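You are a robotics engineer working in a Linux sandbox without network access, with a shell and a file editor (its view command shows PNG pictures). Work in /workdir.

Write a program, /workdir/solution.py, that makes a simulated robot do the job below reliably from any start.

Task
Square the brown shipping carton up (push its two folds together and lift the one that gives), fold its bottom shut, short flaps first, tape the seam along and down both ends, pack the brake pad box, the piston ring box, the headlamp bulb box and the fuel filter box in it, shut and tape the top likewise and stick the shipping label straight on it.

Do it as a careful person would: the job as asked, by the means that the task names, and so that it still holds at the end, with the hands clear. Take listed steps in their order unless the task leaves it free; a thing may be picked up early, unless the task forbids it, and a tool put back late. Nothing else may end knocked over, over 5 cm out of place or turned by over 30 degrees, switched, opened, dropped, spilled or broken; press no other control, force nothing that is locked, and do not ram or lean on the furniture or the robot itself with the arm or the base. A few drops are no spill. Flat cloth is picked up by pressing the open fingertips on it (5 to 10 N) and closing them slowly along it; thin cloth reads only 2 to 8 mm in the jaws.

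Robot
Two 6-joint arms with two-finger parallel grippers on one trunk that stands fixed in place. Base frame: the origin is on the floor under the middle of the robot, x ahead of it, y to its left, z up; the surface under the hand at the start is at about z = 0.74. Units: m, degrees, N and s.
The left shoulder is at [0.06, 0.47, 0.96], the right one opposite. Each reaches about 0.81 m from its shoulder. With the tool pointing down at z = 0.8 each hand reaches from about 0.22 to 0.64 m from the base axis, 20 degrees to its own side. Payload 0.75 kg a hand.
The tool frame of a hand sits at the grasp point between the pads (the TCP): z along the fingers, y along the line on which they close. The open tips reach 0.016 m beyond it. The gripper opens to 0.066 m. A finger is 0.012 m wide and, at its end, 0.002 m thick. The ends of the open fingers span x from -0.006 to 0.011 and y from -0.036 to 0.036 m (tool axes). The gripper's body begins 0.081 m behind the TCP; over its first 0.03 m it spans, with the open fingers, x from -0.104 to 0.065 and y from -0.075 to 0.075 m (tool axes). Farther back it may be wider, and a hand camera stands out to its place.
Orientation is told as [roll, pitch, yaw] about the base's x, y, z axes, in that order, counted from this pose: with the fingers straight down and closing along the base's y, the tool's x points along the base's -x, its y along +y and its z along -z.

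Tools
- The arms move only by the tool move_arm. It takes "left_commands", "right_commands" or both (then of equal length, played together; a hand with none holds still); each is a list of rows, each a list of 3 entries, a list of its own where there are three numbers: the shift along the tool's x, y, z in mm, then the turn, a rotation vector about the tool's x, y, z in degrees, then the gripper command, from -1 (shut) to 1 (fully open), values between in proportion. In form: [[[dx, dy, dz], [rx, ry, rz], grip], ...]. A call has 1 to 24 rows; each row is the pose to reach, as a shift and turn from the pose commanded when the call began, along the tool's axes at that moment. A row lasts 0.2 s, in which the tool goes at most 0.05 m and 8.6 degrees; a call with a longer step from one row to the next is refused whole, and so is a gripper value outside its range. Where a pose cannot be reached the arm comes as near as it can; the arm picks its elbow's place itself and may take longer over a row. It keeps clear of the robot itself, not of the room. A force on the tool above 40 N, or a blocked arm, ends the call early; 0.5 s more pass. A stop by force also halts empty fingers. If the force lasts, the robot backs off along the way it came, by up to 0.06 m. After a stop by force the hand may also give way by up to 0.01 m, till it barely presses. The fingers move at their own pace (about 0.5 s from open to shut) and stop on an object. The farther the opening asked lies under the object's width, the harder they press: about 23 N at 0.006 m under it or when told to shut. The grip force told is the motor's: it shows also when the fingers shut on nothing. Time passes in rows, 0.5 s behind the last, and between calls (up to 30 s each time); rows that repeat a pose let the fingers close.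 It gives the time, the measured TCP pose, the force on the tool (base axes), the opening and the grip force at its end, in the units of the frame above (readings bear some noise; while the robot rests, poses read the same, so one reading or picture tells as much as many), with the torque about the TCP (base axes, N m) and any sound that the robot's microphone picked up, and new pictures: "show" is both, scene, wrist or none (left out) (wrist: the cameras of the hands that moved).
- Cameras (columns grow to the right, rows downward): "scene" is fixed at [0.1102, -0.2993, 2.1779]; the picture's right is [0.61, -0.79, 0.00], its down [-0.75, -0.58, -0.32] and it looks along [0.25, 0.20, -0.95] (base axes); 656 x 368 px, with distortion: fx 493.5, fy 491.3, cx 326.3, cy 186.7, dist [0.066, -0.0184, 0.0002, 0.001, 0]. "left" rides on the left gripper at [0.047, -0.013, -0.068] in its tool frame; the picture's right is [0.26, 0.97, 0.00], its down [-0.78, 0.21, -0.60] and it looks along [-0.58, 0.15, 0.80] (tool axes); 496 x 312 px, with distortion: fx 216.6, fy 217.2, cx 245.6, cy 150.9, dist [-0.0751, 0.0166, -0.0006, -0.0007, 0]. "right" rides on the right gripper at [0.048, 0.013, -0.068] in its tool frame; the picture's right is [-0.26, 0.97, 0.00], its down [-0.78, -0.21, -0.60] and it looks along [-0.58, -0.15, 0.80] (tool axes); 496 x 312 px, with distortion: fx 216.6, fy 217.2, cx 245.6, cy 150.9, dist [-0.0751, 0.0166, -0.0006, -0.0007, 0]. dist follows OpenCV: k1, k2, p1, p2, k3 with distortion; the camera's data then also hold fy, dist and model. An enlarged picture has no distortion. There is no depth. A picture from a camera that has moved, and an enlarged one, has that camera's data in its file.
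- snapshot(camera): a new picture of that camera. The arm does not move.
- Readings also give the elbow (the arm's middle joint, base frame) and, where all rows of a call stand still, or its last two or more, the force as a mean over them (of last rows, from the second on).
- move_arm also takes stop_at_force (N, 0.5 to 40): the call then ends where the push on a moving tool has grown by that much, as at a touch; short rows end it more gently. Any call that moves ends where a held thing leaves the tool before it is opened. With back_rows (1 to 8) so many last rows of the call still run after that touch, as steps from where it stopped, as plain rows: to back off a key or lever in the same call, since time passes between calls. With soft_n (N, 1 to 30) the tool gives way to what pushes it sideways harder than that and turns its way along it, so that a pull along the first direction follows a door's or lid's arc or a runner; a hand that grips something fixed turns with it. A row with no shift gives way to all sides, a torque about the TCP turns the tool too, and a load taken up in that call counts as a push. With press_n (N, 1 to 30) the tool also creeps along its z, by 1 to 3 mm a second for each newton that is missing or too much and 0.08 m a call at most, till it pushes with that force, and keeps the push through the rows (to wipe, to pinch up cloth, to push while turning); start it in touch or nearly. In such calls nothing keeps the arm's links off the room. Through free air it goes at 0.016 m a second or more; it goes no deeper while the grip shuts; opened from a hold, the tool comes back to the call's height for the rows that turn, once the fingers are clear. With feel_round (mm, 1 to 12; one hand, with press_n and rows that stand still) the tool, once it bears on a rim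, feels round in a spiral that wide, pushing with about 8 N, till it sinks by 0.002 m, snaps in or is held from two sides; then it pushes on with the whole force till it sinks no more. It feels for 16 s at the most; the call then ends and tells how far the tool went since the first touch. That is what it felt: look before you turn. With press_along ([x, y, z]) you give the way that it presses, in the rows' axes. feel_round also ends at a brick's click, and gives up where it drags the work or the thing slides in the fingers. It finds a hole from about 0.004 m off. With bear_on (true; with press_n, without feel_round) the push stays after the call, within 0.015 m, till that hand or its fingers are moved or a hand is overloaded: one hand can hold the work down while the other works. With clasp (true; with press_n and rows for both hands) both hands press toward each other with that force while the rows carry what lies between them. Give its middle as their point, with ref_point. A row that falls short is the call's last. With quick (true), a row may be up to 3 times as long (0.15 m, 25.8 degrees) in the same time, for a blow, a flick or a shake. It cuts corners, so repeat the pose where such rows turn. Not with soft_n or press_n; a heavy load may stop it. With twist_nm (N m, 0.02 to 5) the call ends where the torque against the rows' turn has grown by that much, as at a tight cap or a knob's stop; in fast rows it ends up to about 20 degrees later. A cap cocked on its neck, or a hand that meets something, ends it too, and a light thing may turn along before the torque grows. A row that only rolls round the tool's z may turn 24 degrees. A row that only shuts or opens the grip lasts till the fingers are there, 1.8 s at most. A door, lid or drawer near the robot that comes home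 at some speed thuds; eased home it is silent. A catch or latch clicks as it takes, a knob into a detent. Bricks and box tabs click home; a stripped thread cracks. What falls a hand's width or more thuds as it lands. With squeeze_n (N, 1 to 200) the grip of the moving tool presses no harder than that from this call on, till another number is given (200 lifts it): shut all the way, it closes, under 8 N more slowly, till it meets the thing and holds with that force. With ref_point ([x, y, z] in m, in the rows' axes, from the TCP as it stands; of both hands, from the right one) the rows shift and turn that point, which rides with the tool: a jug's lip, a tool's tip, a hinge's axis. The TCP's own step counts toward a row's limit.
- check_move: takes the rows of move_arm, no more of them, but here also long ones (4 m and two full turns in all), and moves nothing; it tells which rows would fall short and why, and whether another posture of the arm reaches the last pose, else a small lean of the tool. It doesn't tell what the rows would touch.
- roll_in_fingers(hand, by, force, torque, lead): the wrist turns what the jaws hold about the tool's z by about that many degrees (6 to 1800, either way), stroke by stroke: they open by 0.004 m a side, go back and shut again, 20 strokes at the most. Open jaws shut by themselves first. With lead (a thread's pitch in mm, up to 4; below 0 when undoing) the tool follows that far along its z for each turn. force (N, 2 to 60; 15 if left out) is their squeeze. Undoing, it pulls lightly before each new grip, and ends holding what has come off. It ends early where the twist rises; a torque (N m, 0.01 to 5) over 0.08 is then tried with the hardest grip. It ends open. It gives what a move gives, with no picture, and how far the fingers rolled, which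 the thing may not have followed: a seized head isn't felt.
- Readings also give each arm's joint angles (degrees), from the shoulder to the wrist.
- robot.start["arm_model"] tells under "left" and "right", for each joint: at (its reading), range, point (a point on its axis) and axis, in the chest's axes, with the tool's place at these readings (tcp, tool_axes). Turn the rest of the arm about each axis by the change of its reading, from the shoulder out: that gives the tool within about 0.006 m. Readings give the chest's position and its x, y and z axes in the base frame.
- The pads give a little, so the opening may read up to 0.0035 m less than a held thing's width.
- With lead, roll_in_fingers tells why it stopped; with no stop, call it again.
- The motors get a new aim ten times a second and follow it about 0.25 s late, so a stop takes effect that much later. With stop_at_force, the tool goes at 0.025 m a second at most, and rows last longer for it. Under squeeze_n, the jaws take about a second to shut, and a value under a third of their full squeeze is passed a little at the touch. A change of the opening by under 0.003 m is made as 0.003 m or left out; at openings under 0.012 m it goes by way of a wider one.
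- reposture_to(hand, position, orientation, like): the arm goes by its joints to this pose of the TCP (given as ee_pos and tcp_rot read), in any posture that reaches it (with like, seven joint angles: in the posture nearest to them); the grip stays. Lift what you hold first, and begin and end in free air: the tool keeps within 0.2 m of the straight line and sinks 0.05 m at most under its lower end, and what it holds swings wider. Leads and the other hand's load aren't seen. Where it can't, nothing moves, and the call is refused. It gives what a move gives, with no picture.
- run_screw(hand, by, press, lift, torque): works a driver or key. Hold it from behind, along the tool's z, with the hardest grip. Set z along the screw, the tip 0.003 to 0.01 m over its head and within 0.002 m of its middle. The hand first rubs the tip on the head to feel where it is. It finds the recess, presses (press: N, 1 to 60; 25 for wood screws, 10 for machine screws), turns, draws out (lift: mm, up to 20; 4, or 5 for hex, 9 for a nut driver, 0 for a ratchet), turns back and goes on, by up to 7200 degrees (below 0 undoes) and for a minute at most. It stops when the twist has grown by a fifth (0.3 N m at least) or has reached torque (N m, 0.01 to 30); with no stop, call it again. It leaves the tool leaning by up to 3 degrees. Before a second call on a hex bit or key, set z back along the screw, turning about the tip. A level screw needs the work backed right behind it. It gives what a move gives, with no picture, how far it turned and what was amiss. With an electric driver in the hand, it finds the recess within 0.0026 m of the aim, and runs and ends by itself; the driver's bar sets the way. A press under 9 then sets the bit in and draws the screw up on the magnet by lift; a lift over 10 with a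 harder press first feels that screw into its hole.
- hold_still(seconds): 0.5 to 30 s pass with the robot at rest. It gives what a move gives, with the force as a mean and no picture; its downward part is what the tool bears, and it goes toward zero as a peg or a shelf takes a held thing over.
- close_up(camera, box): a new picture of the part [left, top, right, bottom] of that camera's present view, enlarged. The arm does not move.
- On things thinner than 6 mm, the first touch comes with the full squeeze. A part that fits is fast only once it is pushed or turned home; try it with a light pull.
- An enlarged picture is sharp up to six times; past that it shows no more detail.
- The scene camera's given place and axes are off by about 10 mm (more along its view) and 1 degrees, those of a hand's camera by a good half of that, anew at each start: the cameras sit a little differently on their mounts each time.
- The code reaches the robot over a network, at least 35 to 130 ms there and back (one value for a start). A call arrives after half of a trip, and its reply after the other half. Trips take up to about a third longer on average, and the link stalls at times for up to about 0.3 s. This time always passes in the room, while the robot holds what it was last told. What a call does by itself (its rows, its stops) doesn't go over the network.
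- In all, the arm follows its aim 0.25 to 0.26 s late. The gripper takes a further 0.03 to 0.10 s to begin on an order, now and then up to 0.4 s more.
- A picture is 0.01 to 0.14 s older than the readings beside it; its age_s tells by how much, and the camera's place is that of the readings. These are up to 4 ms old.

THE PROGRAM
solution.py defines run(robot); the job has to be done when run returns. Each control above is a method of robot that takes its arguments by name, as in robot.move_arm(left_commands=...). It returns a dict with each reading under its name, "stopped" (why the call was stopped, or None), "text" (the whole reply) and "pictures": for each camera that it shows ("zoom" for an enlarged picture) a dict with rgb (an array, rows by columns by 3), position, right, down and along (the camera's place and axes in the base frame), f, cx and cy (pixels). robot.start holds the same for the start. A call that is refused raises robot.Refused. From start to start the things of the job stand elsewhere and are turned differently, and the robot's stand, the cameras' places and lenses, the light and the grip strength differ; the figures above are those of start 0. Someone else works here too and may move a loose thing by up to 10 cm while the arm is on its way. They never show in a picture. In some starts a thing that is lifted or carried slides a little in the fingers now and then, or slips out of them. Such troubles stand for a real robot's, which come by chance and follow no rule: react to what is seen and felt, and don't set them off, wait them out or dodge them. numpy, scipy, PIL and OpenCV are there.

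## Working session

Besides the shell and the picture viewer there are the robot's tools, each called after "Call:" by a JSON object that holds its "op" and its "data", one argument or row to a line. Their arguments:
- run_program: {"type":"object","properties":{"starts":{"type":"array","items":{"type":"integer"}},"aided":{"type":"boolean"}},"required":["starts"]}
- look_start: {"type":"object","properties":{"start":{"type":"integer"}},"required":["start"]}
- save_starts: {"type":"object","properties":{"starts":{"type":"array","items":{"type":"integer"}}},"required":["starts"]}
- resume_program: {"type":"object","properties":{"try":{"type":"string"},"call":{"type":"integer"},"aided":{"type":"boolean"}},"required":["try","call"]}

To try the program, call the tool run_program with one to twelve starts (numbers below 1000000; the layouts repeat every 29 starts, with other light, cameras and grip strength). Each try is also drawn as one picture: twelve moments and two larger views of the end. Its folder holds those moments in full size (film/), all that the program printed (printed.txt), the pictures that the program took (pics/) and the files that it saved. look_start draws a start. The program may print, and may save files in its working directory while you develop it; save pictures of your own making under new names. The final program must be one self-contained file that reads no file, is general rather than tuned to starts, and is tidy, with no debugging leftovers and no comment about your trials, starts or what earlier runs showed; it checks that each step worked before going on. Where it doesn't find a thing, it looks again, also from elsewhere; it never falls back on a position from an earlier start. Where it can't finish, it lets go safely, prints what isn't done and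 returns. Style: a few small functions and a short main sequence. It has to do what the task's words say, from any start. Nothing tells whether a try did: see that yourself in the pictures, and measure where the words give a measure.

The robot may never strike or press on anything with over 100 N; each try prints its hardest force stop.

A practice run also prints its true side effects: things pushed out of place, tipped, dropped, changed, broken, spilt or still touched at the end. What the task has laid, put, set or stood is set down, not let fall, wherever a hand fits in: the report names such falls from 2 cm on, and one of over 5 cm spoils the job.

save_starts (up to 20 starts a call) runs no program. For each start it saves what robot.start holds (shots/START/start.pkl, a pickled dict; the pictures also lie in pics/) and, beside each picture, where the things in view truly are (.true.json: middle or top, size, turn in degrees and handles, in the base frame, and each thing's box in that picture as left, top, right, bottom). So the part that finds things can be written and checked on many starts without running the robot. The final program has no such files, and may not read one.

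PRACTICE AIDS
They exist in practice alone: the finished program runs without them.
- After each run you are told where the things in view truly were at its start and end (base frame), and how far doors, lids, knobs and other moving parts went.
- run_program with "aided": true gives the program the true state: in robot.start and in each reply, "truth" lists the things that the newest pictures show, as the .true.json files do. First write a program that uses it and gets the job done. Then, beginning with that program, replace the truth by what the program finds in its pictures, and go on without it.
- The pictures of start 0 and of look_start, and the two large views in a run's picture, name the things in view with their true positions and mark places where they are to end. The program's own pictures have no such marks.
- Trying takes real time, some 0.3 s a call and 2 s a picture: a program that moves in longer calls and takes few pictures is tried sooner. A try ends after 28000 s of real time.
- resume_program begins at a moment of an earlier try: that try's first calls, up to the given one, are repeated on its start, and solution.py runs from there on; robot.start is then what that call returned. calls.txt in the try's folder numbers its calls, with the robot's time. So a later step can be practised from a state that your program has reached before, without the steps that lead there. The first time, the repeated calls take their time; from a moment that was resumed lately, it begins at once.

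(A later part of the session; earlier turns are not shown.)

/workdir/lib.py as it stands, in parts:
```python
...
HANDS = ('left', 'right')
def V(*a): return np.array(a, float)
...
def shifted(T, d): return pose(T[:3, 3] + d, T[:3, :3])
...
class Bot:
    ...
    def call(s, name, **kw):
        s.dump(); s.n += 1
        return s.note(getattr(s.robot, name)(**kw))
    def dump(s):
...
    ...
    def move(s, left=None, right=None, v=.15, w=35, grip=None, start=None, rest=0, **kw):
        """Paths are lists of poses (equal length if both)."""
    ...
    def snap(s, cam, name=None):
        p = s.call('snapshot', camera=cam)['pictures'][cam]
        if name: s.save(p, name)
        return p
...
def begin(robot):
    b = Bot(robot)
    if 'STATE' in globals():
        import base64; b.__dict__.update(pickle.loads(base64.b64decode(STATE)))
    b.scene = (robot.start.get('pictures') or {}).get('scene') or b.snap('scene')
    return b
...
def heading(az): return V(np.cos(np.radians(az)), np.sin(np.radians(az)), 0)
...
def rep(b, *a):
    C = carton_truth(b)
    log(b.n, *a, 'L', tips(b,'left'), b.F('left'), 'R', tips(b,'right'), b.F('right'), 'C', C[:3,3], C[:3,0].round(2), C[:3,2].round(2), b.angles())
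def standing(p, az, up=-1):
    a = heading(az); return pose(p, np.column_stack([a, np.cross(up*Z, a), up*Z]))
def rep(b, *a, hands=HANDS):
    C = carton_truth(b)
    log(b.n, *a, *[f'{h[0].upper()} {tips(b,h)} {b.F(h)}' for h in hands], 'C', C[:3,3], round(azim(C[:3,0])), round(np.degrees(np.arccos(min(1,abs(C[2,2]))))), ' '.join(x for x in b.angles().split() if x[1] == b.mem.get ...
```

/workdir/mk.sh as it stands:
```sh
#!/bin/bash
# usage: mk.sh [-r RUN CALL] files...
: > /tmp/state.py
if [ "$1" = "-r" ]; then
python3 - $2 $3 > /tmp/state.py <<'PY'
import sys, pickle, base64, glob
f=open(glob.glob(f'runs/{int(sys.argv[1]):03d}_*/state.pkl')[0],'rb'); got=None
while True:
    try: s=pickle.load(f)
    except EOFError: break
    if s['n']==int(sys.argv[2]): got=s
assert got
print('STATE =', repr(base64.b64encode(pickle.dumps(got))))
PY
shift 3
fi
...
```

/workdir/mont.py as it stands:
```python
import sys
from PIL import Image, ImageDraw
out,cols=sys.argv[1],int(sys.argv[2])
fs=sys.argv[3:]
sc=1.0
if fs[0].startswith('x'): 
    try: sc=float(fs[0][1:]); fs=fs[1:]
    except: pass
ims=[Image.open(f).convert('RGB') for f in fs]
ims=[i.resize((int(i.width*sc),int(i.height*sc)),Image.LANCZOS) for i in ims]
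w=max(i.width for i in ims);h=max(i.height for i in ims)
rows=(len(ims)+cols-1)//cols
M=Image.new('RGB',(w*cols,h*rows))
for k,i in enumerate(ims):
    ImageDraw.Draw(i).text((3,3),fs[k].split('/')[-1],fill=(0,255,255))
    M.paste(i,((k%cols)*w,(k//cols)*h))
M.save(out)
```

```bash
cd /workdir; cat runs/028_start0/log.txt | cut -c1-250; python3 mont.py v/a.png 2 x0.8 runs/028_start0/{a,b}.png
```

```text
95 up L [0.452 0.104 0.902] [-4.5  5.9  1.9] R [ 0.428 -0.069  0.902] [-7.1 -9.5 -0.6] C [0.438 0.017 0.876] 81 0 bbf=-1 fbf=1 lbf=137 lw=90 rbf=136
96 up L [0.455 0.109 0.949] [-1.   4.7 -3.4] R [ 0.431 -0.071  0.949] [-0.7 -4.8 -2.1] C [0.438 0.017 0.876] 81 0 bbf=-1 fbf=1 lbf=85 lw=90 rbf=85
97 up L [0.453 0.196 1.006] [ 7.4 -4.5  2.2] R [ 0.427 -0.159  1.004] [6.4 6.  1. ] C [0.438 0.017 0.876] 81 0 bbf=-1 fbf=1 lbf=84 lw=90 rbf=84
106 placed L [0.367 0.122 1.027] [-5.9  3.8 -3.5] R [ 0.425 -0.16   1.004] [3.9 3.6 0.4] C [0.421 0.061 0.876] 38 0 bbf=-1 fbf=-1 lbf=84 lw=88 rbf=84
112 ready L [0.351 0.15  0.977] [ 3.2 -3.7  1.5] R [ 0.491 -0.028  0.976] [ 0.3  1.5 -0.2] C [0.421 0.061 0.876] 38 0 bbf=-1 fbf=-1 lbf=84 lw=88 rbf=84
113 10 L [0.371 0.127 0.976] [-6.   7.2 -1.5] R [ 0.477 -0.014  0.974] [-2.6 -6.1 -0.5] C [0.427 0.06  0.877] 36 0 bbf=7 fbf=6 lbf=84 lw=88 rbf=84
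114 30 L [0.381 0.113 0.968] [-9.5 12.   0.2] R [ 0.487 -0.014  0.972] [ -1.4 -12.3   2.7] C [0.436 0.053 0.876] 39 0 bbf=14 fbf=15 lbf=84 lw=89 rbf=84
115 50 L [0.39  0.102 0.957] [-11.5  13.9   4.9] R [ 0.495 -0.011  0.969] [ 5.5 -9.   7.9] C [0.445 0.047 0.876] 42 0 bbf=25 fbf=25 lbf=84 lw=90 rbf=84
116 70 L [0.399 0.092 0.955] [-15.8  18.1  17.4] R [ 0.506 -0.015  0.965] [  7.9 -14.7  14.6] C [0.452 0.039 0.875] 42 0 bbf=28 fbf=28 lbf=85 lw=90 rbf=85
117 80 L [0.403 0.087 0.941] [-7.4  9.9 13.1] R [0.487 0.004 0.949] [ 8.5 -4.   8.9] C [0.446 0.045 0.876] 42 0 bbf=73 fbf=70 lbf=89 lw=90 rbf=89
118 90 L [0.407 0.083 0.936] [-3.1  3.9 14.9] R [0.47  0.018 0.938] [ 5.8 -2.3 10.7] C [0.449 0.043 0.876] 42 0 bbf=90 fbf=82 lbf=90 lw=90 rbf=90
```

View /workdir/v/a.png

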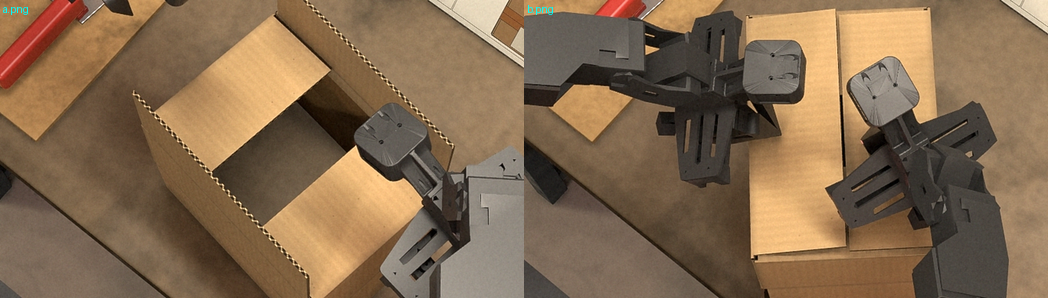

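```bash
cd /workdir
cat > e11.py <<'E'
def run(robot):
    b = begin(robot); b.mem['C']=standing(V(.449,.043,.876),42); n=heading(132)
    b.move(**{h:shifted(b.cmd[h],-Z*.005) for h in HANDS},show='scene'); rep(b,'down')
    D=b.cmd['left']; up=[shifted(D,Z*.03+n*.005),shifted(D,Z*.08+n*.03)]
    for wait in (0,0,0,30,90):
        for k in range(wait//30): b.call('hold_still',seconds=30)
        b.snap('scene'); rep(b,'held',wait)
        b.move(left=up,show='scene'); rep(b,'free')
        b.call('hold_still',seconds=5); b.snap('scene'); rep(b,'5s')
        b.move(left=[up[0],D],v=.08)
    b.dump()
E
./mk.sh -r 28 119 e11.py
```

```text
 dry done
```

Call:
{"op": "resume_program", "data": {
  "try": "028_start0",
  "call": 119,
  "aided": true
}}

```text
start 0: the program ran to its end; ended at 328 s after 31 calls; force stops 0; side effects: spares carton front bottom is still touched; spares carton back bottom is still touched; picture: runs/029_start0/film.png
truly, at the start (base frame, m): brake pad box middle [0.385, -0.308, 0.764], turned -11.0 degrees; brown shipping carton inside top [0.425, 0.125, 0.828], turned -90.0 degrees; piston ring box middle [0.372, -0.407, 0.76], turned -4.0 degrees; headlamp bulb box middle [0.534, -0.327, 0.769], turned -6.0 degrees; fuel filter box middle [0.521, -0.426, 0.768], turned -9.0 degrees; shipping label middle [0.555, 0.522, 0.824], turned -90.0 degrees; brown shipping carton left bottom flap middle [0.38, 0.16, 0.749], turned to 0.0 degrees (shut 90.0, open 0.0); brown shipping carton front bottom flap middle [0.376, 0.125, 0.742], turned to 0.0 degrees (shut 90.0, open 0.0); brown shipping carton left wall middle [0.47, 0.16, 0.749], turned to 2.0 degrees (shut 90.0, open 0.0); brown shipping carton back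 bottom flap middle [0.376, -0.045, 0.752], turned to 0.0 degrees (shut 90.0, open 0.0); brown shipping carton back wall middle [0.47, -0.045, 0.752], turned to 178.0 degrees (shut 90.0, open 0.0); brown shipping carton left top flap middle [0.56, 0.16, 0.749], turned to 0.0 degrees (shut 90.0, open 0.0); brown shipping carton front top flap middle [0.564, 0.125, 0.742], turned to 0.0 degrees (shut 90.0, open 0.0); brown shipping carton back top flap middle [0.564, -0.045, 0.752], turned to 0.0 degrees (shut 90.0, open 0.0); spares board middle [0.463, -0.368, 0.75], turned -97.0 degrees; red tape gun middle [0.494, 0.375, 0.778], turned 0.0 degrees
truly, at the end (base frame, m): brown shipping carton middle [0.392, 0.107, 0.876], turned -138.0 degrees; brake pad box middle [0.385, -0.308, 0.764], turned -11.0 degrees; brown shipping carton inside top [0.45, 0.042, 0.921], turned -138.0 degrees; piston ring box middle [0.372, -0.407, 0.76], turned -4.0 degrees; headlamp bulb box middle [0.534, -0.327, 0.769], turned -6.0 degrees; fuel filter box middle [0.521, -0.426, 0.768], turned -9.0 degrees; shipping label middle [0.555, 0.522, 0.824], turned -90.0 degrees; brown shipping carton front bottom flap middle [0.421, 0.074, 0.927], turned to 90.3 degrees (shut 90.0, open 0.0); brown shipping carton back bottom flap middle [0.479, 0.008, 0.931], turned to 84.1 degrees (shut 90.0, open 0.0); brown shipping carton right bottom flap middle [0.391, -0.011, 0.923], turned to 90.1 degrees (shut 90.0, open 0.0); brown shipping carton left bottom flap middle [0.508, 0.094, 0.923], turned to 90.0 degrees (shut 90.0, open 0.0); brown shipping carton back wall middle [0.507, -0.023, 0.876], turned to 90.4 degrees (shut 90.0, open 0.0); brown shipping carton right wall middle [0.359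, -0.04, 0.876], turned to 89.6 degrees (shut 90.0, open 0.0); brown shipping carton left wall middle [0.541, 0.123, 0.876], turned to 89.6 degrees (shut 90.0, open 0.0); brown shipping carton front top flap middle [0.389, 0.11, 0.782], turned to -5.5 degrees (shut 90.0, open 0.0); brown shipping carton back top flap middle [0.504, -0.019, 0.782], turned to 7.3 degrees (shut 90.0, open 0.0)
truly, parts that move: brown shipping carton left bottom flap turns from 90 (shut) to 0 (open) degrees: 0 at the start, 0 to 154.4 on the way, 90 at the end; brown shipping carton front bottom flap turns from 90 (shut) to 0 (open) degrees: 0 at the start, -1.3 to 90.3 on the way, 90.3 at the end; brown shipping carton left wall turns from 90 (shut) to 0 (open) degrees: 2 at the start, 2 to 90 on the way, 89.6 at the end; brown shipping carton back bottom flap turns from 90 (shut) to 0 (open) degrees: 0 at the start, -1.3 to 90.3 on the way, 84.1 at the end; brown shipping carton back wall turns from 90 (shut) to 0 (open) degrees: 178 at the start, 90 to 178 on the way, 90.4 at the end; brown shipping carton left top flap turns from 90 (shut) to 0 (open) degrees: 0 at the start, 0 to 0 on the way, 0 at the end; brown shipping carton front top flap turns from 90 (shut) to 0 (open) degrees: 0 at the start, -8.3 to 1.8 on the way, -5.5 at the end; brown shipping carton back top flap turns from 90 (shut) to 0 (open) degrees: 0 at the start, 0 to 10.5 on the way, 7.3 at the end
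```

```bash
cd /workdir; cat runs/029_start0/log.txt | sed 's/R \[[^]]*\] \[[^]]*\]//' | cut -c1-250
```

```text
121 down L [0.408 0.082 0.933] [-3.2  4.5 16. ]  C [0.449 0.042 0.876] 42 0 bbf=88 fbf=90 lbf=90 lw=90 rbf=90
122 held 0 L [0.408 0.082 0.933] [-3.2  4.5 16. ]  C [0.449 0.042 0.876] 42 0 bbf=88 fbf=90 lbf=90 lw=90 rbf=90
123 free L [0.382 0.107 0.983] [ 0.5 -1.2 -3.2]  C [0.445 0.047 0.876] 42 0 bbf=86 fbf=90 lbf=90 lw=90 rbf=90
125 5s L [0.382 0.107 0.985] [ 0.5 -0.6 -2. ]  C [0.445 0.047 0.876] 42 0 bbf=85 fbf=90 lbf=90 lw=90 rbf=90
127 held 0 L [0.408 0.081 0.933] [-0.6  2.2 14.5]  C [0.45  0.041 0.876] 42 0 bbf=84 fbf=90 lbf=90 lw=90 rbf=90
128 free L [0.384 0.108 0.983] [ 0.8 -1.2 -2.9]  C [0.445 0.047 0.876] 42 0 bbf=86 fbf=90 lbf=90 lw=90 rbf=90
130 5s L [0.384 0.107 0.985] [ 0.9 -1.3 -2.7]  C [0.445 0.047 0.876] 42 0 bbf=85 fbf=90 lbf=90 lw=90 rbf=90
132 held 0 L [0.407 0.082 0.933] [ 1.  -0.4 13.3]  C [0.45  0.041 0.876] 42 0 bbf=83 fbf=90 lbf=90 lw=90 rbf=90
133 free L [0.381 0.108 0.984] [ 0.2  0.9 -3.2]  C [0.445 0.048 0.876] 42 0 bbf=86 fbf=90 lbf=90 lw=90 rbf=90
135 5s L [0.382 0.108 0.986] [ 1.1 -1.5 -2.5]  C [0.444 0.047 0.876] 42 0 bbf=86 fbf=90 lbf=90 lw=90 rbf=90
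138 held 30 L [0.408 0.081 0.933] [-0.4  1.4 13. ]  C [0.45  0.041 0.876] 42 0 bbf=84 fbf=90 lbf=90 lw=90 rbf=90
139 free L [0.384 0.106 0.982] [ 0.2  0.2 -3.2]  C [0.445 0.047 0.876] 42 0 bbf=86 fbf=90 lbf=90 lw=90 rbf=90
141 5s L [0.383 0.106 0.985] [ 0.8 -0.4 -3.1]  C [0.444 0.047 0.876] 42 0 bbf=86 fbf=90 lbf=90 lw=90 rbf=90
146 held 90 L [0.407 0.081 0.933] [-0.5  1.4 13.2]  C [0.45  0.041 0.876] 42 0 bbf=83 fbf=90 lbf=90 lw=90 rbf=90
147 free L [0.384 0.107 0.983] [ 0.7 -0.9 -3.1]  C [0.445 0.047 0.876] 42 0 bbf=85 fbf=90 lbf=90 lw=90 rbf=90
149 5s L [0.384 0.106 0.985] [ 0.9 -1.3 -3.1]  C [0.445 0.047 0.876] 42 0 bbf=85 fbf=90 lbf=90 lw=90 rbf=90
```

```bash
cd /workdir && ls && wc -l lib.py e*.py && cat mk.sh
```

```text
__pycache__
dry.py
e1.py
e10.py
e11.py
e2.py
e3.py
e4.py
e5.py
e6.py
e7.py
e8.py
e9.py
k1.py
lib.py
mk.sh
mont.py
pics
rect.py
runs
shots
solution.py
start0
v
  235 lib.py
   16 e1.py
   24 e10.py
   11 e11.py
   28 e2.py
   14 e3.py
   16 e4.py
   24 e5.py
   19 e6.py
   16 e7.py
   36 e8.py
   23 e9.py
  462 total
#!/bin/bash
# usage: mk.sh [-r RUN CALL] files...
: > /tmp/state.py
if [ "$1" = "-r" ]; then
python3 - $2 $3 > /tmp/state.py <<'PY'
import sys, pickle, base64, glob
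f=open(glob.glob(f'runs/{int(sys.argv[1]):03d}_*/state.pkl')[0],'rb'); got=None
while True:
    try: s=pickle.load(f)
    except EOFError: break
    if s['n']==int(sys.argv[2]): got=s
assert got
print('STATE =', repr(base64.b64encode(pickle.dumps(got))))
PY
shift 3
fi
cat /tmp/state.py lib.py "$@" > solution.py; python3 dry.py
```

```bash
cd /workdir && cat lib.py && cat dry.py
```

```text
import numpy as np, cv2, pickle, time
from PIL import Image
from scipy.spatial.transform import Rotation as Rot
np.set_printoptions(precision=3, suppress=True, linewidth=200)
X, Y, Z = np.eye(3)
R0 = np.diag([-1., 1., -1.])
HANDS = ('left', 'right')
def V(*a): return np.array(a, float)
def unit(v): v = np.asarray(v, float); return v / np.linalg.norm(v)
def rot(axis, deg): return Rot.from_rotvec(unit(axis) * np.radians(deg)).as_matrix()
def rotvec(R): return np.degrees(Rot.from_matrix(R).as_rotvec())
def rpy(r, p, y): return Rot.from_euler('xyz', [r, p, y], degrees=True).as_matrix() @ R0
def aim(z, y=None, x=None):
    z = unit(z)
    if y is None: y = np.cross(z, x)
    y = unit(np.asarray(y, float) - np.dot(y, z) * z)
    return np.column_stack([np.cross(y, z), y, z])
def pose(p, R=np.eye(3)):
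    T = np.eye(4); T[:3, :3] = R; T[:3, 3] = p; return T
inv = np.linalg.inv
def at(T, p): return np.asarray(p, float) @ T[:3, :3].T + T[:3, 3]
def shifted(T, d): return pose(T[:3, 3] + d, T[:3, :3])
def blend(A, B, t):
    w = Rot.from_matrix(A[:3, :3].T @ B[:3, :3]).as_rotvec()
    return pose(A[:3, 3] + t * (B[:3, 3] - A[:3, 3]), A[:3, :3] @ Rot.from_rotvec(w * t).as_matrix())
def gap(A, B):
    return np.linalg.norm(A[:3, 3] - B[:3, 3]), np.linalg.norm(rotvec(A[:3, :3].T @ B[:3, :3]))
def turned(T, point, axis, deg):
    R = rot(axis, deg); return pose(point + R @ (T[:3, 3] - point), R @ T[:3, :3])

# kinematics: q = yaw, shoulder, elbow, forearm roll, wrist pitch, tool roll
SIDE = {'left': 1, 'right': -1}
LO = V(-175, -104, 2, -175, -105, -175); HI = V(175, 70, 178, 175, 126, 175)
def fk(h, q, links=False):
    s = SIDE[h]; p = V(.06, .47 * s, .96)
    R = rot(Z, -s * q[0]) @ rot(Y, q[1]); e = p + R @ V(.06, 0, .3)
    R = R @ rot(Y, q[2]); w = e + R @ V(0, 0, .3)
    R = R @ rot(Z, -s * q[3]) @ rot(Y, q[4]) @ rot(Z, -s * q[5])
    T = pose(w + R[:, 2] * .2, R)
    return (T, p, e, w) if links else T
def ik(h, T, near=None):
    """Returns (q, stretch): stretch is the wrist's distance from the shoulder (max .606)."""
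    s = SIDE[h]; d = T[:3, 3] - .2 * T[:3, 2] - V(.06, .47 * s, .96)
    az = np.degrees(np.arctan2(d[1], d[0])); r = np.hypot(d[0], d[1]); D = np.linalg.norm(d)
    a, b = np.hypot(.06, .3), .3; Dc = min(D, a + b - 1e-6)
    up = np.degrees(np.arctan2(r, d[2]) - np.arccos((a * a + Dc * Dc - b * b) / (2 * a * Dc)))
    bend = 180 - np.degrees(np.arccos((a * a + b * b - Dc * Dc) / (2 * a * b)))
    q1, q2 = up - 11.31, bend + 11.31
    M = (rot(Z, az) @ rot(Y, q1 + q2)).T @ T[:3, :3]
    q4 = np.degrees(np.arccos(np.clip(M[2, 2], -1, 1)))
    q3 = np.degrees(np.arctan2(M[1, 2], M[0, 2])); q5 = np.degrees(np.arctan2(M[2, 1], -M[2, 0]))
    wrap = lambda x: (x + 180) % 360 - 180
    c = [V(-s * az, q1, q2, -s * q3, q4, -s * q5), V(-s * az, q1, q2, wrap(-s * q3 + 180), -q4, wrap(-s * q5 + 180))]
    if near is None: near = V(0, 0, 0, 0, 90, 0)
    c.sort(key=lambda q: np.abs(q - near)[3:].sum())
    return c[0], D

def trace(h, poses, q):
    out = []; worst = ''
    for i, T in enumerate(poses):
        n, D = ik(h, T, q)
        n[[3, 5]] += 360 * np.round((q - n)[[3, 5]] / 360)
        if D > .602: worst += f' reach{i}:{D:.3f}'
        elif (n < LO + 1).any() or (n > HI - 1).any(): worst += f' limit{i}:{n.round()}'
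        elif i and np.abs(n - q).max() > 35: worst += f' jump{i}:{q.round()}>{n.round()}'
        q = n; out.append(n)
    return np.array(out), worst

class Bot:
    def __init__(s, robot):
        s.robot = robot; s.last = robot.start; s.truth = {}; s.fresh = {}; s.n = 0; s.mem = {}
        s.grip = {h: float(np.clip(robot.start[h + '_finger_gap'] / .033 - 1, -1, 1)) for h in HANDS}
        for h in HANDS:
            if robot.start[h + '_grasp_force'] > 3: s.grip[h] = -1
        s.note(robot.start)
        s.cmd = {h: s.T(h) for h in HANDS}
    def note(s, r):
        if 'left_ee_pos' in r: s.last = r
        if r.get('truth') and r.get('pictures'): s.fresh = {t['name'].replace('brown shipping carton ', ''): t for t in r['truth']}; s.truth.update(s.fresh)
        return r
    def call(s, name, **kw):
        s.dump(); s.n += 1
        return s.note(getattr(s.robot, name)(**kw))
    def dump(s):
        with open('state.pkl', 'ab') as f: pickle.dump(dict(n=s.n, cmd=s.cmd, grip=s.grip, truth=s.truth, mem=s.mem, fresh=s.fresh, q_={h: s.q(h) for h in HANDS}), f)
    def T(s, h): return pose(s.last[h + '_ee_pos'], rpy(*s.last[h + '_tcp_rot']))
    def q(s, h): return np.delete(np.array(s.last[h + '_joint angles'], float), 2)
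    def F(s, h): return np.array(s.last[h + '_ft_force'], float)
    def gap(s, h): return s.last[h + '_finger_gap']
    def move(s, left=None, right=None, v=.15, w=35, grip=None, start=None, rest=0, **kw):
        """Paths are lists of poses (equal length if both)."""
        P = {h: ([p] if isinstance(p, np.ndarray) else list(p)) for h, p in (('left', left), ('right', right)) if p is not None}
        n = max(len(p) for p in P.values())
        for h in P:
            P[h] = [s.cmd[h]] + P[h] + [P[h][-1]] * (n - len(P[h]))
        s.grip.update(grip or {})
        rows = {h: [P[h][0]] for h in P}
        for i in range(n):
            k = max(max(g[0] / (v * .2), g[1] / (w * .2)) for g in (gap(P[h][i], P[h][i + 1]) for h in P))
            k = max(1, int(np.ceil(k - 1e-6)))
            for h in P: rows[h] += [blend(P[h][i], P[h][i + 1], (j + 1) / k) for j in range(k)]
        for h in P: rows[h] += [rows[h][-1]] * rest
        N = len(next(iter(rows.values()))) - 1
        for h in P:
            bad = trace(h, rows[h], s.q(h))[1]
            if bad: print('   PLAN', s.n + 1, h, bad[:200])
        for i in range(0, N, 24):
            a = dict(kw)
            if i + 24 < N: a.pop('show', None)
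            for h in P:
                B = inv(rows[h][i])
                a[h + '_commands'] = [[((B @ T)[:3, 3] * 1000).tolist(), rotvec((B @ T)[:3, :3]).tolist(), float(s.grip[h])] for T in rows[h][i + 1:i + 25]]
            r = s.call('move_arm', **a)
            for h in P: s.cmd[h] = rows[h][min(i + 24, N)]
            extra = [l for l in r['text'].split('\n') if not l.startswith(('left', 'right', 'chest', 'time_s', 'stops so'))]
            if extra: print('   NOTE', s.n, ' | '.join(extra)[:400])
            if r['stopped']:
                for h in HANDS: s.cmd[h] = s.T(h) if h in P else s.cmd[h]
                break
        return r
    def go(s, left=None, right=None, tol=.003, **kw):
        show = kw.pop('show', None)
        r = s.move(left, right, **kw)
        end = {h: (p if isinstance(p, np.ndarray) else p[-1]) for h, p in (('left', left), ('right', right)) if p is not None}
        for _ in range(2):
            if r['stopped']: break
            off = {h: pose(s.cmd[h][:3, 3] + T[:3, 3] - s.T(h)[:3, 3], T[:3, :3] @ s.T(h)[:3, :3].T @ s.cmd[h][:3, :3]) for h, T in end.items() if gap(s.T(h), T)[0] > tol or gap(s.T(h), T)[1] > 2}
            if not off: break
            r = s.move(**off)
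        return r
    def raw(s, **kw):
        r = s.call('move_arm', **kw)
        extra = [l for l in r['text'].split('\n') if not l.startswith(('left', 'right', 'chest', 'time_s', 'stops so'))]
        if extra: print('   NOTE', s.n, ' | '.join(extra)[:400])
        return r
    def hand(s, rest=3, squeeze=None, **g):
        s.grip.update(g)
        kw = {h + '_commands': [[[0, 0, 0], [0, 0, 0], float(v)]] * rest for h, v in g.items()}
        if squeeze: kw['squeeze_n'] = squeeze
        return s.call('move_arm', **kw)
    def jump(s, h, T, like=None):
        e = Rot.from_matrix(T[:3, :3] @ R0).as_euler('xyz', degrees=True)
        kw = {} if like is None else {'like': np.insert(like, 2, 0).tolist()}
        r = s.call('reposture_to', hand=h, position=T[:3, 3].tolist(), orientation=e.tolist(), **kw)
        if r['stopped']: print('   JUMP', r['stopped'])
        s.cmd[h] = s.T(h) if r['stopped'] else T
        return r
    def snap(s, cam, name=None):
        p = s.call('snapshot', camera=cam)['pictures'][cam]
        if name: s.save(p, name)
        return p
    def zoom(s, cam, box, name=None):
        p = s.call('close_up', camera=cam, box=[int(round(b)) for b in box])['pictures']['zoom']
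        if name: s.save(p, name)
        return p
    def save(s, p, name):
        Image.fromarray(p['rgb']).save(name + '.png')
        pickle.dump(dict(p, last={k: v for k, v in s.last.items() if k != 'pictures'}, truth=dict(s.truth)), open(name + '.pkl', 'wb'))
    def see(s, point, size, name, cam='scene'):
        p = s.scene if cam == 'scene' else s.snap(cam)
        u = project(p, point); d = np.linalg.norm(point - p['position']); r = size / d * p['f']
        H, W = p['rgb'].shape[:2]
        u = np.clip(u, 5, [W - 5, H - 5])
        return s.zoom(cam, [max(0, u[0] - r), max(0, u[1] - r * .57), min(W, u[0] + r), min(H, u[1] + r * .57)], name)
    def state(s, tag=''):
        print(f'[{s.n}] t={s.last["time_s"]} {tag}')
        for h in HANDS:
            print('    ', h[0], np.array(s.last[h + '_ee_pos']), s.last[h + '_tcp_rot'], 'F', s.last[h + '_ft_force'], 'gap', s.gap(h), 'q', s.q(h).round().astype(int))
    def angles(s):
        return ' '.join(f"{''.join(w[0] for w in k.split())}={t['now']:.0f}" for k, t in sorted(s.truth.items()) if 'now' in t)

def project(p, P):
    d = np.asarray(P, float) - p['position']
    x, y, z = d @ p['right'], d @ p['down'], d @ p['along']
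    x, y = x / z, y / z
    if 'dist' in p:
        k1, k2, p1, p2 = p['dist'][:4]; r2 = x * x + y * y; f = 1 + k1 * r2 + k2 * r2 * r2
        x, y = x * f + 2 * p1 * x * y + p2 * (r2 + 2 * x * x), y * f + p1 * (r2 + 2 * y * y) + 2 * p2 * x * y
    return np.stack([x * p['f'] + p['cx'], y * p.get('fy', p['f']) + p['cy']], -1)
def rays(p, uv):
    uv = np.asarray(uv, float)
    K = np.array([[p['f'], 0, p['cx']], [0, p.get('fy', p['f']), p['cy']], [0, 0, 1]])
    n = cv2.undistortPoints(uv.reshape(-1, 1, 2), K, np.asarray(p.get('dist', np.zeros(5)), float)).reshape(uv.shape)
    return n[..., :1] * p['right'] + n[..., 1:] * p['down'] + p['along']
def on_plane(p, uv, z):
    d = rays(p, uv); return p['position'] + d * ((z - p['position'][2]) / d[..., 2:])
CAM = {'left': (V(.047, -.013, -.068), V(-.58, .15, .80)), 'right': (V(.048, .013, -.068), V(-.58, -.15, .80))}
def begin(robot):
    b = Bot(robot)
    if 'STATE' in globals():
        import base64; b.__dict__.update(pickle.loads(base64.b64decode(STATE)))
    b.scene = (robot.start.get('pictures') or {}).get('scene') or b.snap('scene')
    return b
_log = []
def log(*a):
    with open('log.txt', 'a') as f: print(*a, file=f)
import builtins
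print = lambda *a, **k: builtins.print(*a, **k) if k else (log(*a) if __name__ != 'lib' else builtins.print(*a))
def tip(p, R, d=.016): return pose(np.asarray(p, float) - R[:, 2] * d, R)
def lean(az, tilt, roll=0):
    """Tool pointing `tilt` degrees off straight down, toward azimuth az; camera side below."""
    return rot(Z, az) @ rot(Y, -tilt) @ R0 @ rot(Z, roll)
def tips(b, h): return at(b.T(h), V(0, 0, .016))
def heading(az): return V(np.cos(np.radians(az)), np.sin(np.radians(az)), 0)
def gun_pose(p, az, tilt):
    """Gun frame (origin roller; x handle->roller, y trailing) travelling toward az, leaning forward by tilt."""
    f = heading(az); c, s = np.cos(np.radians(tilt)), np.sin(np.radians(tilt))
    x, y = -(Z * c + f * s), -(f * c - Z * s)
    return pose(p, np.column_stack([x, y, np.cross(x, y)]))
def gun_truth(b):
    """Gun frame from the truth, taking its y near the left tool's y."""
    t = b.truth['red tape gun']; T = b.T('left'); h = np.array(t['handles'][0]); d = unit(np.array(t['centre']) - h)
    y = T[:3, 1] * b.mem.get('ysign', 1); z = unit(np.cross(d, y)); R = np.column_stack([d, np.cross(z, d), z]) @ rot(Z, -10.25)
    return pose(h + R @ V(.234, -.035, 0), R)

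PIV = {f'{w} {e} flap': V(*p, sg * hz) for w, p, hz in (('front', (0, -.087), .051), ('back', (0, .087), .051), ('left', (.122, 0), .047), ('right', (-.122, 0), .047)) for e, sg in (('top', 1), ('bottom', -1))}
PIV.update({'left wall': V(.122, 0, 0), 'right wall': V(-.122, 0, 0), 'back wall': V(0, .087, 0), 'brown shipping carton': V(0, -.087, 0)})
def carton_truth(b):
    """Carton frame: x to the left wall, y to the back wall, z to the top."""
    if 'DRY' in globals() and 'C' in b.mem: return b.mem['C']
    if not b.fresh: b.fresh = b.truth
    ks = [k for k in PIV if k in b.fresh]
    A = np.array([PIV[k] for k in ks]); B = np.array([b.fresh[k]['pivot' if 'flap' in k else 'centre'] for k in ks])
    R = Rot.align_vectors(B - B.mean(0), A - A.mean(0))[0].as_matrix()
    return pose(B.mean(0) - R @ A.mean(0), R)
def azim(v): return np.degrees(np.arctan2(v[1], v[0]))
def paths(L): return {h: [p[h] for p in L] for h in L[0]}
def rep(b, *a):
    C = carton_truth(b)
    log(b.n, *a, 'L', tips(b,'left'), b.F('left'), 'R', tips(b,'right'), b.F('right'), 'C', C[:3,3], C[:3,0].round(2), C[:3,2].round(2), b.angles())
def standing(p, az, up=-1):
    a = heading(az); return pose(p, np.column_stack([a, np.cross(up*Z, a), up*Z]))
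def rep(b, *a, hands=HANDS):
    C = carton_truth(b)
    log(b.n, *a, *[f'{h[0].upper()} {tips(b,h)} {b.F(h)}' for h in hands], 'C', C[:3,3], round(azim(C[:3,0])), round(np.degrees(np.arccos(min(1,abs(C[2,2]))))), ' '.join(x for x in b.angles().split() if x[1] == b.mem.get('end', 'b') or x[:2] == 'lw'))
"""Kinematic dry run of solution.py from its embedded STATE."""
import sys, os, pickle, base64, numpy as np
src=open('/workdir/solution.py').read(); os.makedirs('/tmp/dry',exist_ok=True); os.chdir('/tmp/dry')
for f in os.listdir('.'): os.remove(f)
g={'__name__':'dry'}; exec(src,g); globals().update({k:v for k,v in g.items() if not k.startswith('__') and k!='print'})
g['DRY']=True
st=pickle.loads(base64.b64decode(g['STATE'])) if 'STATE' in g else None
s0=pickle.load(open('/workdir/shots/0/start.pkl','rb'))
class Fake:
    class Refused(Exception): pass
    def __init__(s):
        s.T={h:(st['cmd'][h] if st else pose(s0[h+'_ee_pos'],rpy(*s0[h+'_tcp_rot']))) for h in HANDS}
        s.q={h:ik(h,s.T[h],(st or {}).get('q_',{}).get(h))[0] for h in HANDS}; s.t=0
        s.start=s.reply()
    def reply(s):
        r=dict(stopped=None,text='',time_s=s.t,pictures=dict(s0['pictures'],zoom=s0['pictures']['scene']))
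        for h in HANDS:
            r[h+'_ee_pos']=s.T[h][:3,3].copy(); r[h+'_tcp_rot']=Rot.from_matrix(s.T[h][:3,:3]@R0).as_euler('xyz',degrees=True)
            r[h+'_ft_force']=[0,0,0]; r[h+'_torque']=[0,0,0]; r[h+'_finger_gap']=.004; r[h+'_grasp_force']=0; r[h+'_joint angles']=np.insert(s.q[h],2,0)
        return r
    def move_arm(s,**k):
        for h in HANDS:
            if h+'_commands' in k:
                P=[s.T[h]@pose(np.array(r[0])/1000,Rot.from_rotvec(r[1],degrees=True).as_matrix()) for r in k[h+'_commands']]
                s.q[h]=trace(h,P,s.q[h])[0][-1]; s.T[h]=P[-1]; n=len(P)
        s.t+=.2*n+.5
        return s.reply()
    def reposture_to(s,hand,position,orientation,like=None):
        s.T[hand]=pose(position,rpy(*orientation)); q,D=ik(hand,s.T[hand],np.delete(like,2) if like else s.q[hand]); s.q[hand]=q
        if D>.602 or (q<LO).any() or (q>HI).any(): g['log']('   PLAN jump',hand,q.round(),D)
        return s.reply()
    def __getattr__(s,n): return lambda **k: s.reply()
g['run'](Fake())
print(''.join(l for l in open('log.txt') if 'PLAN' in l or len(sys.argv)>1) if os.path.exists('log.txt') else '', 'dry done')
```

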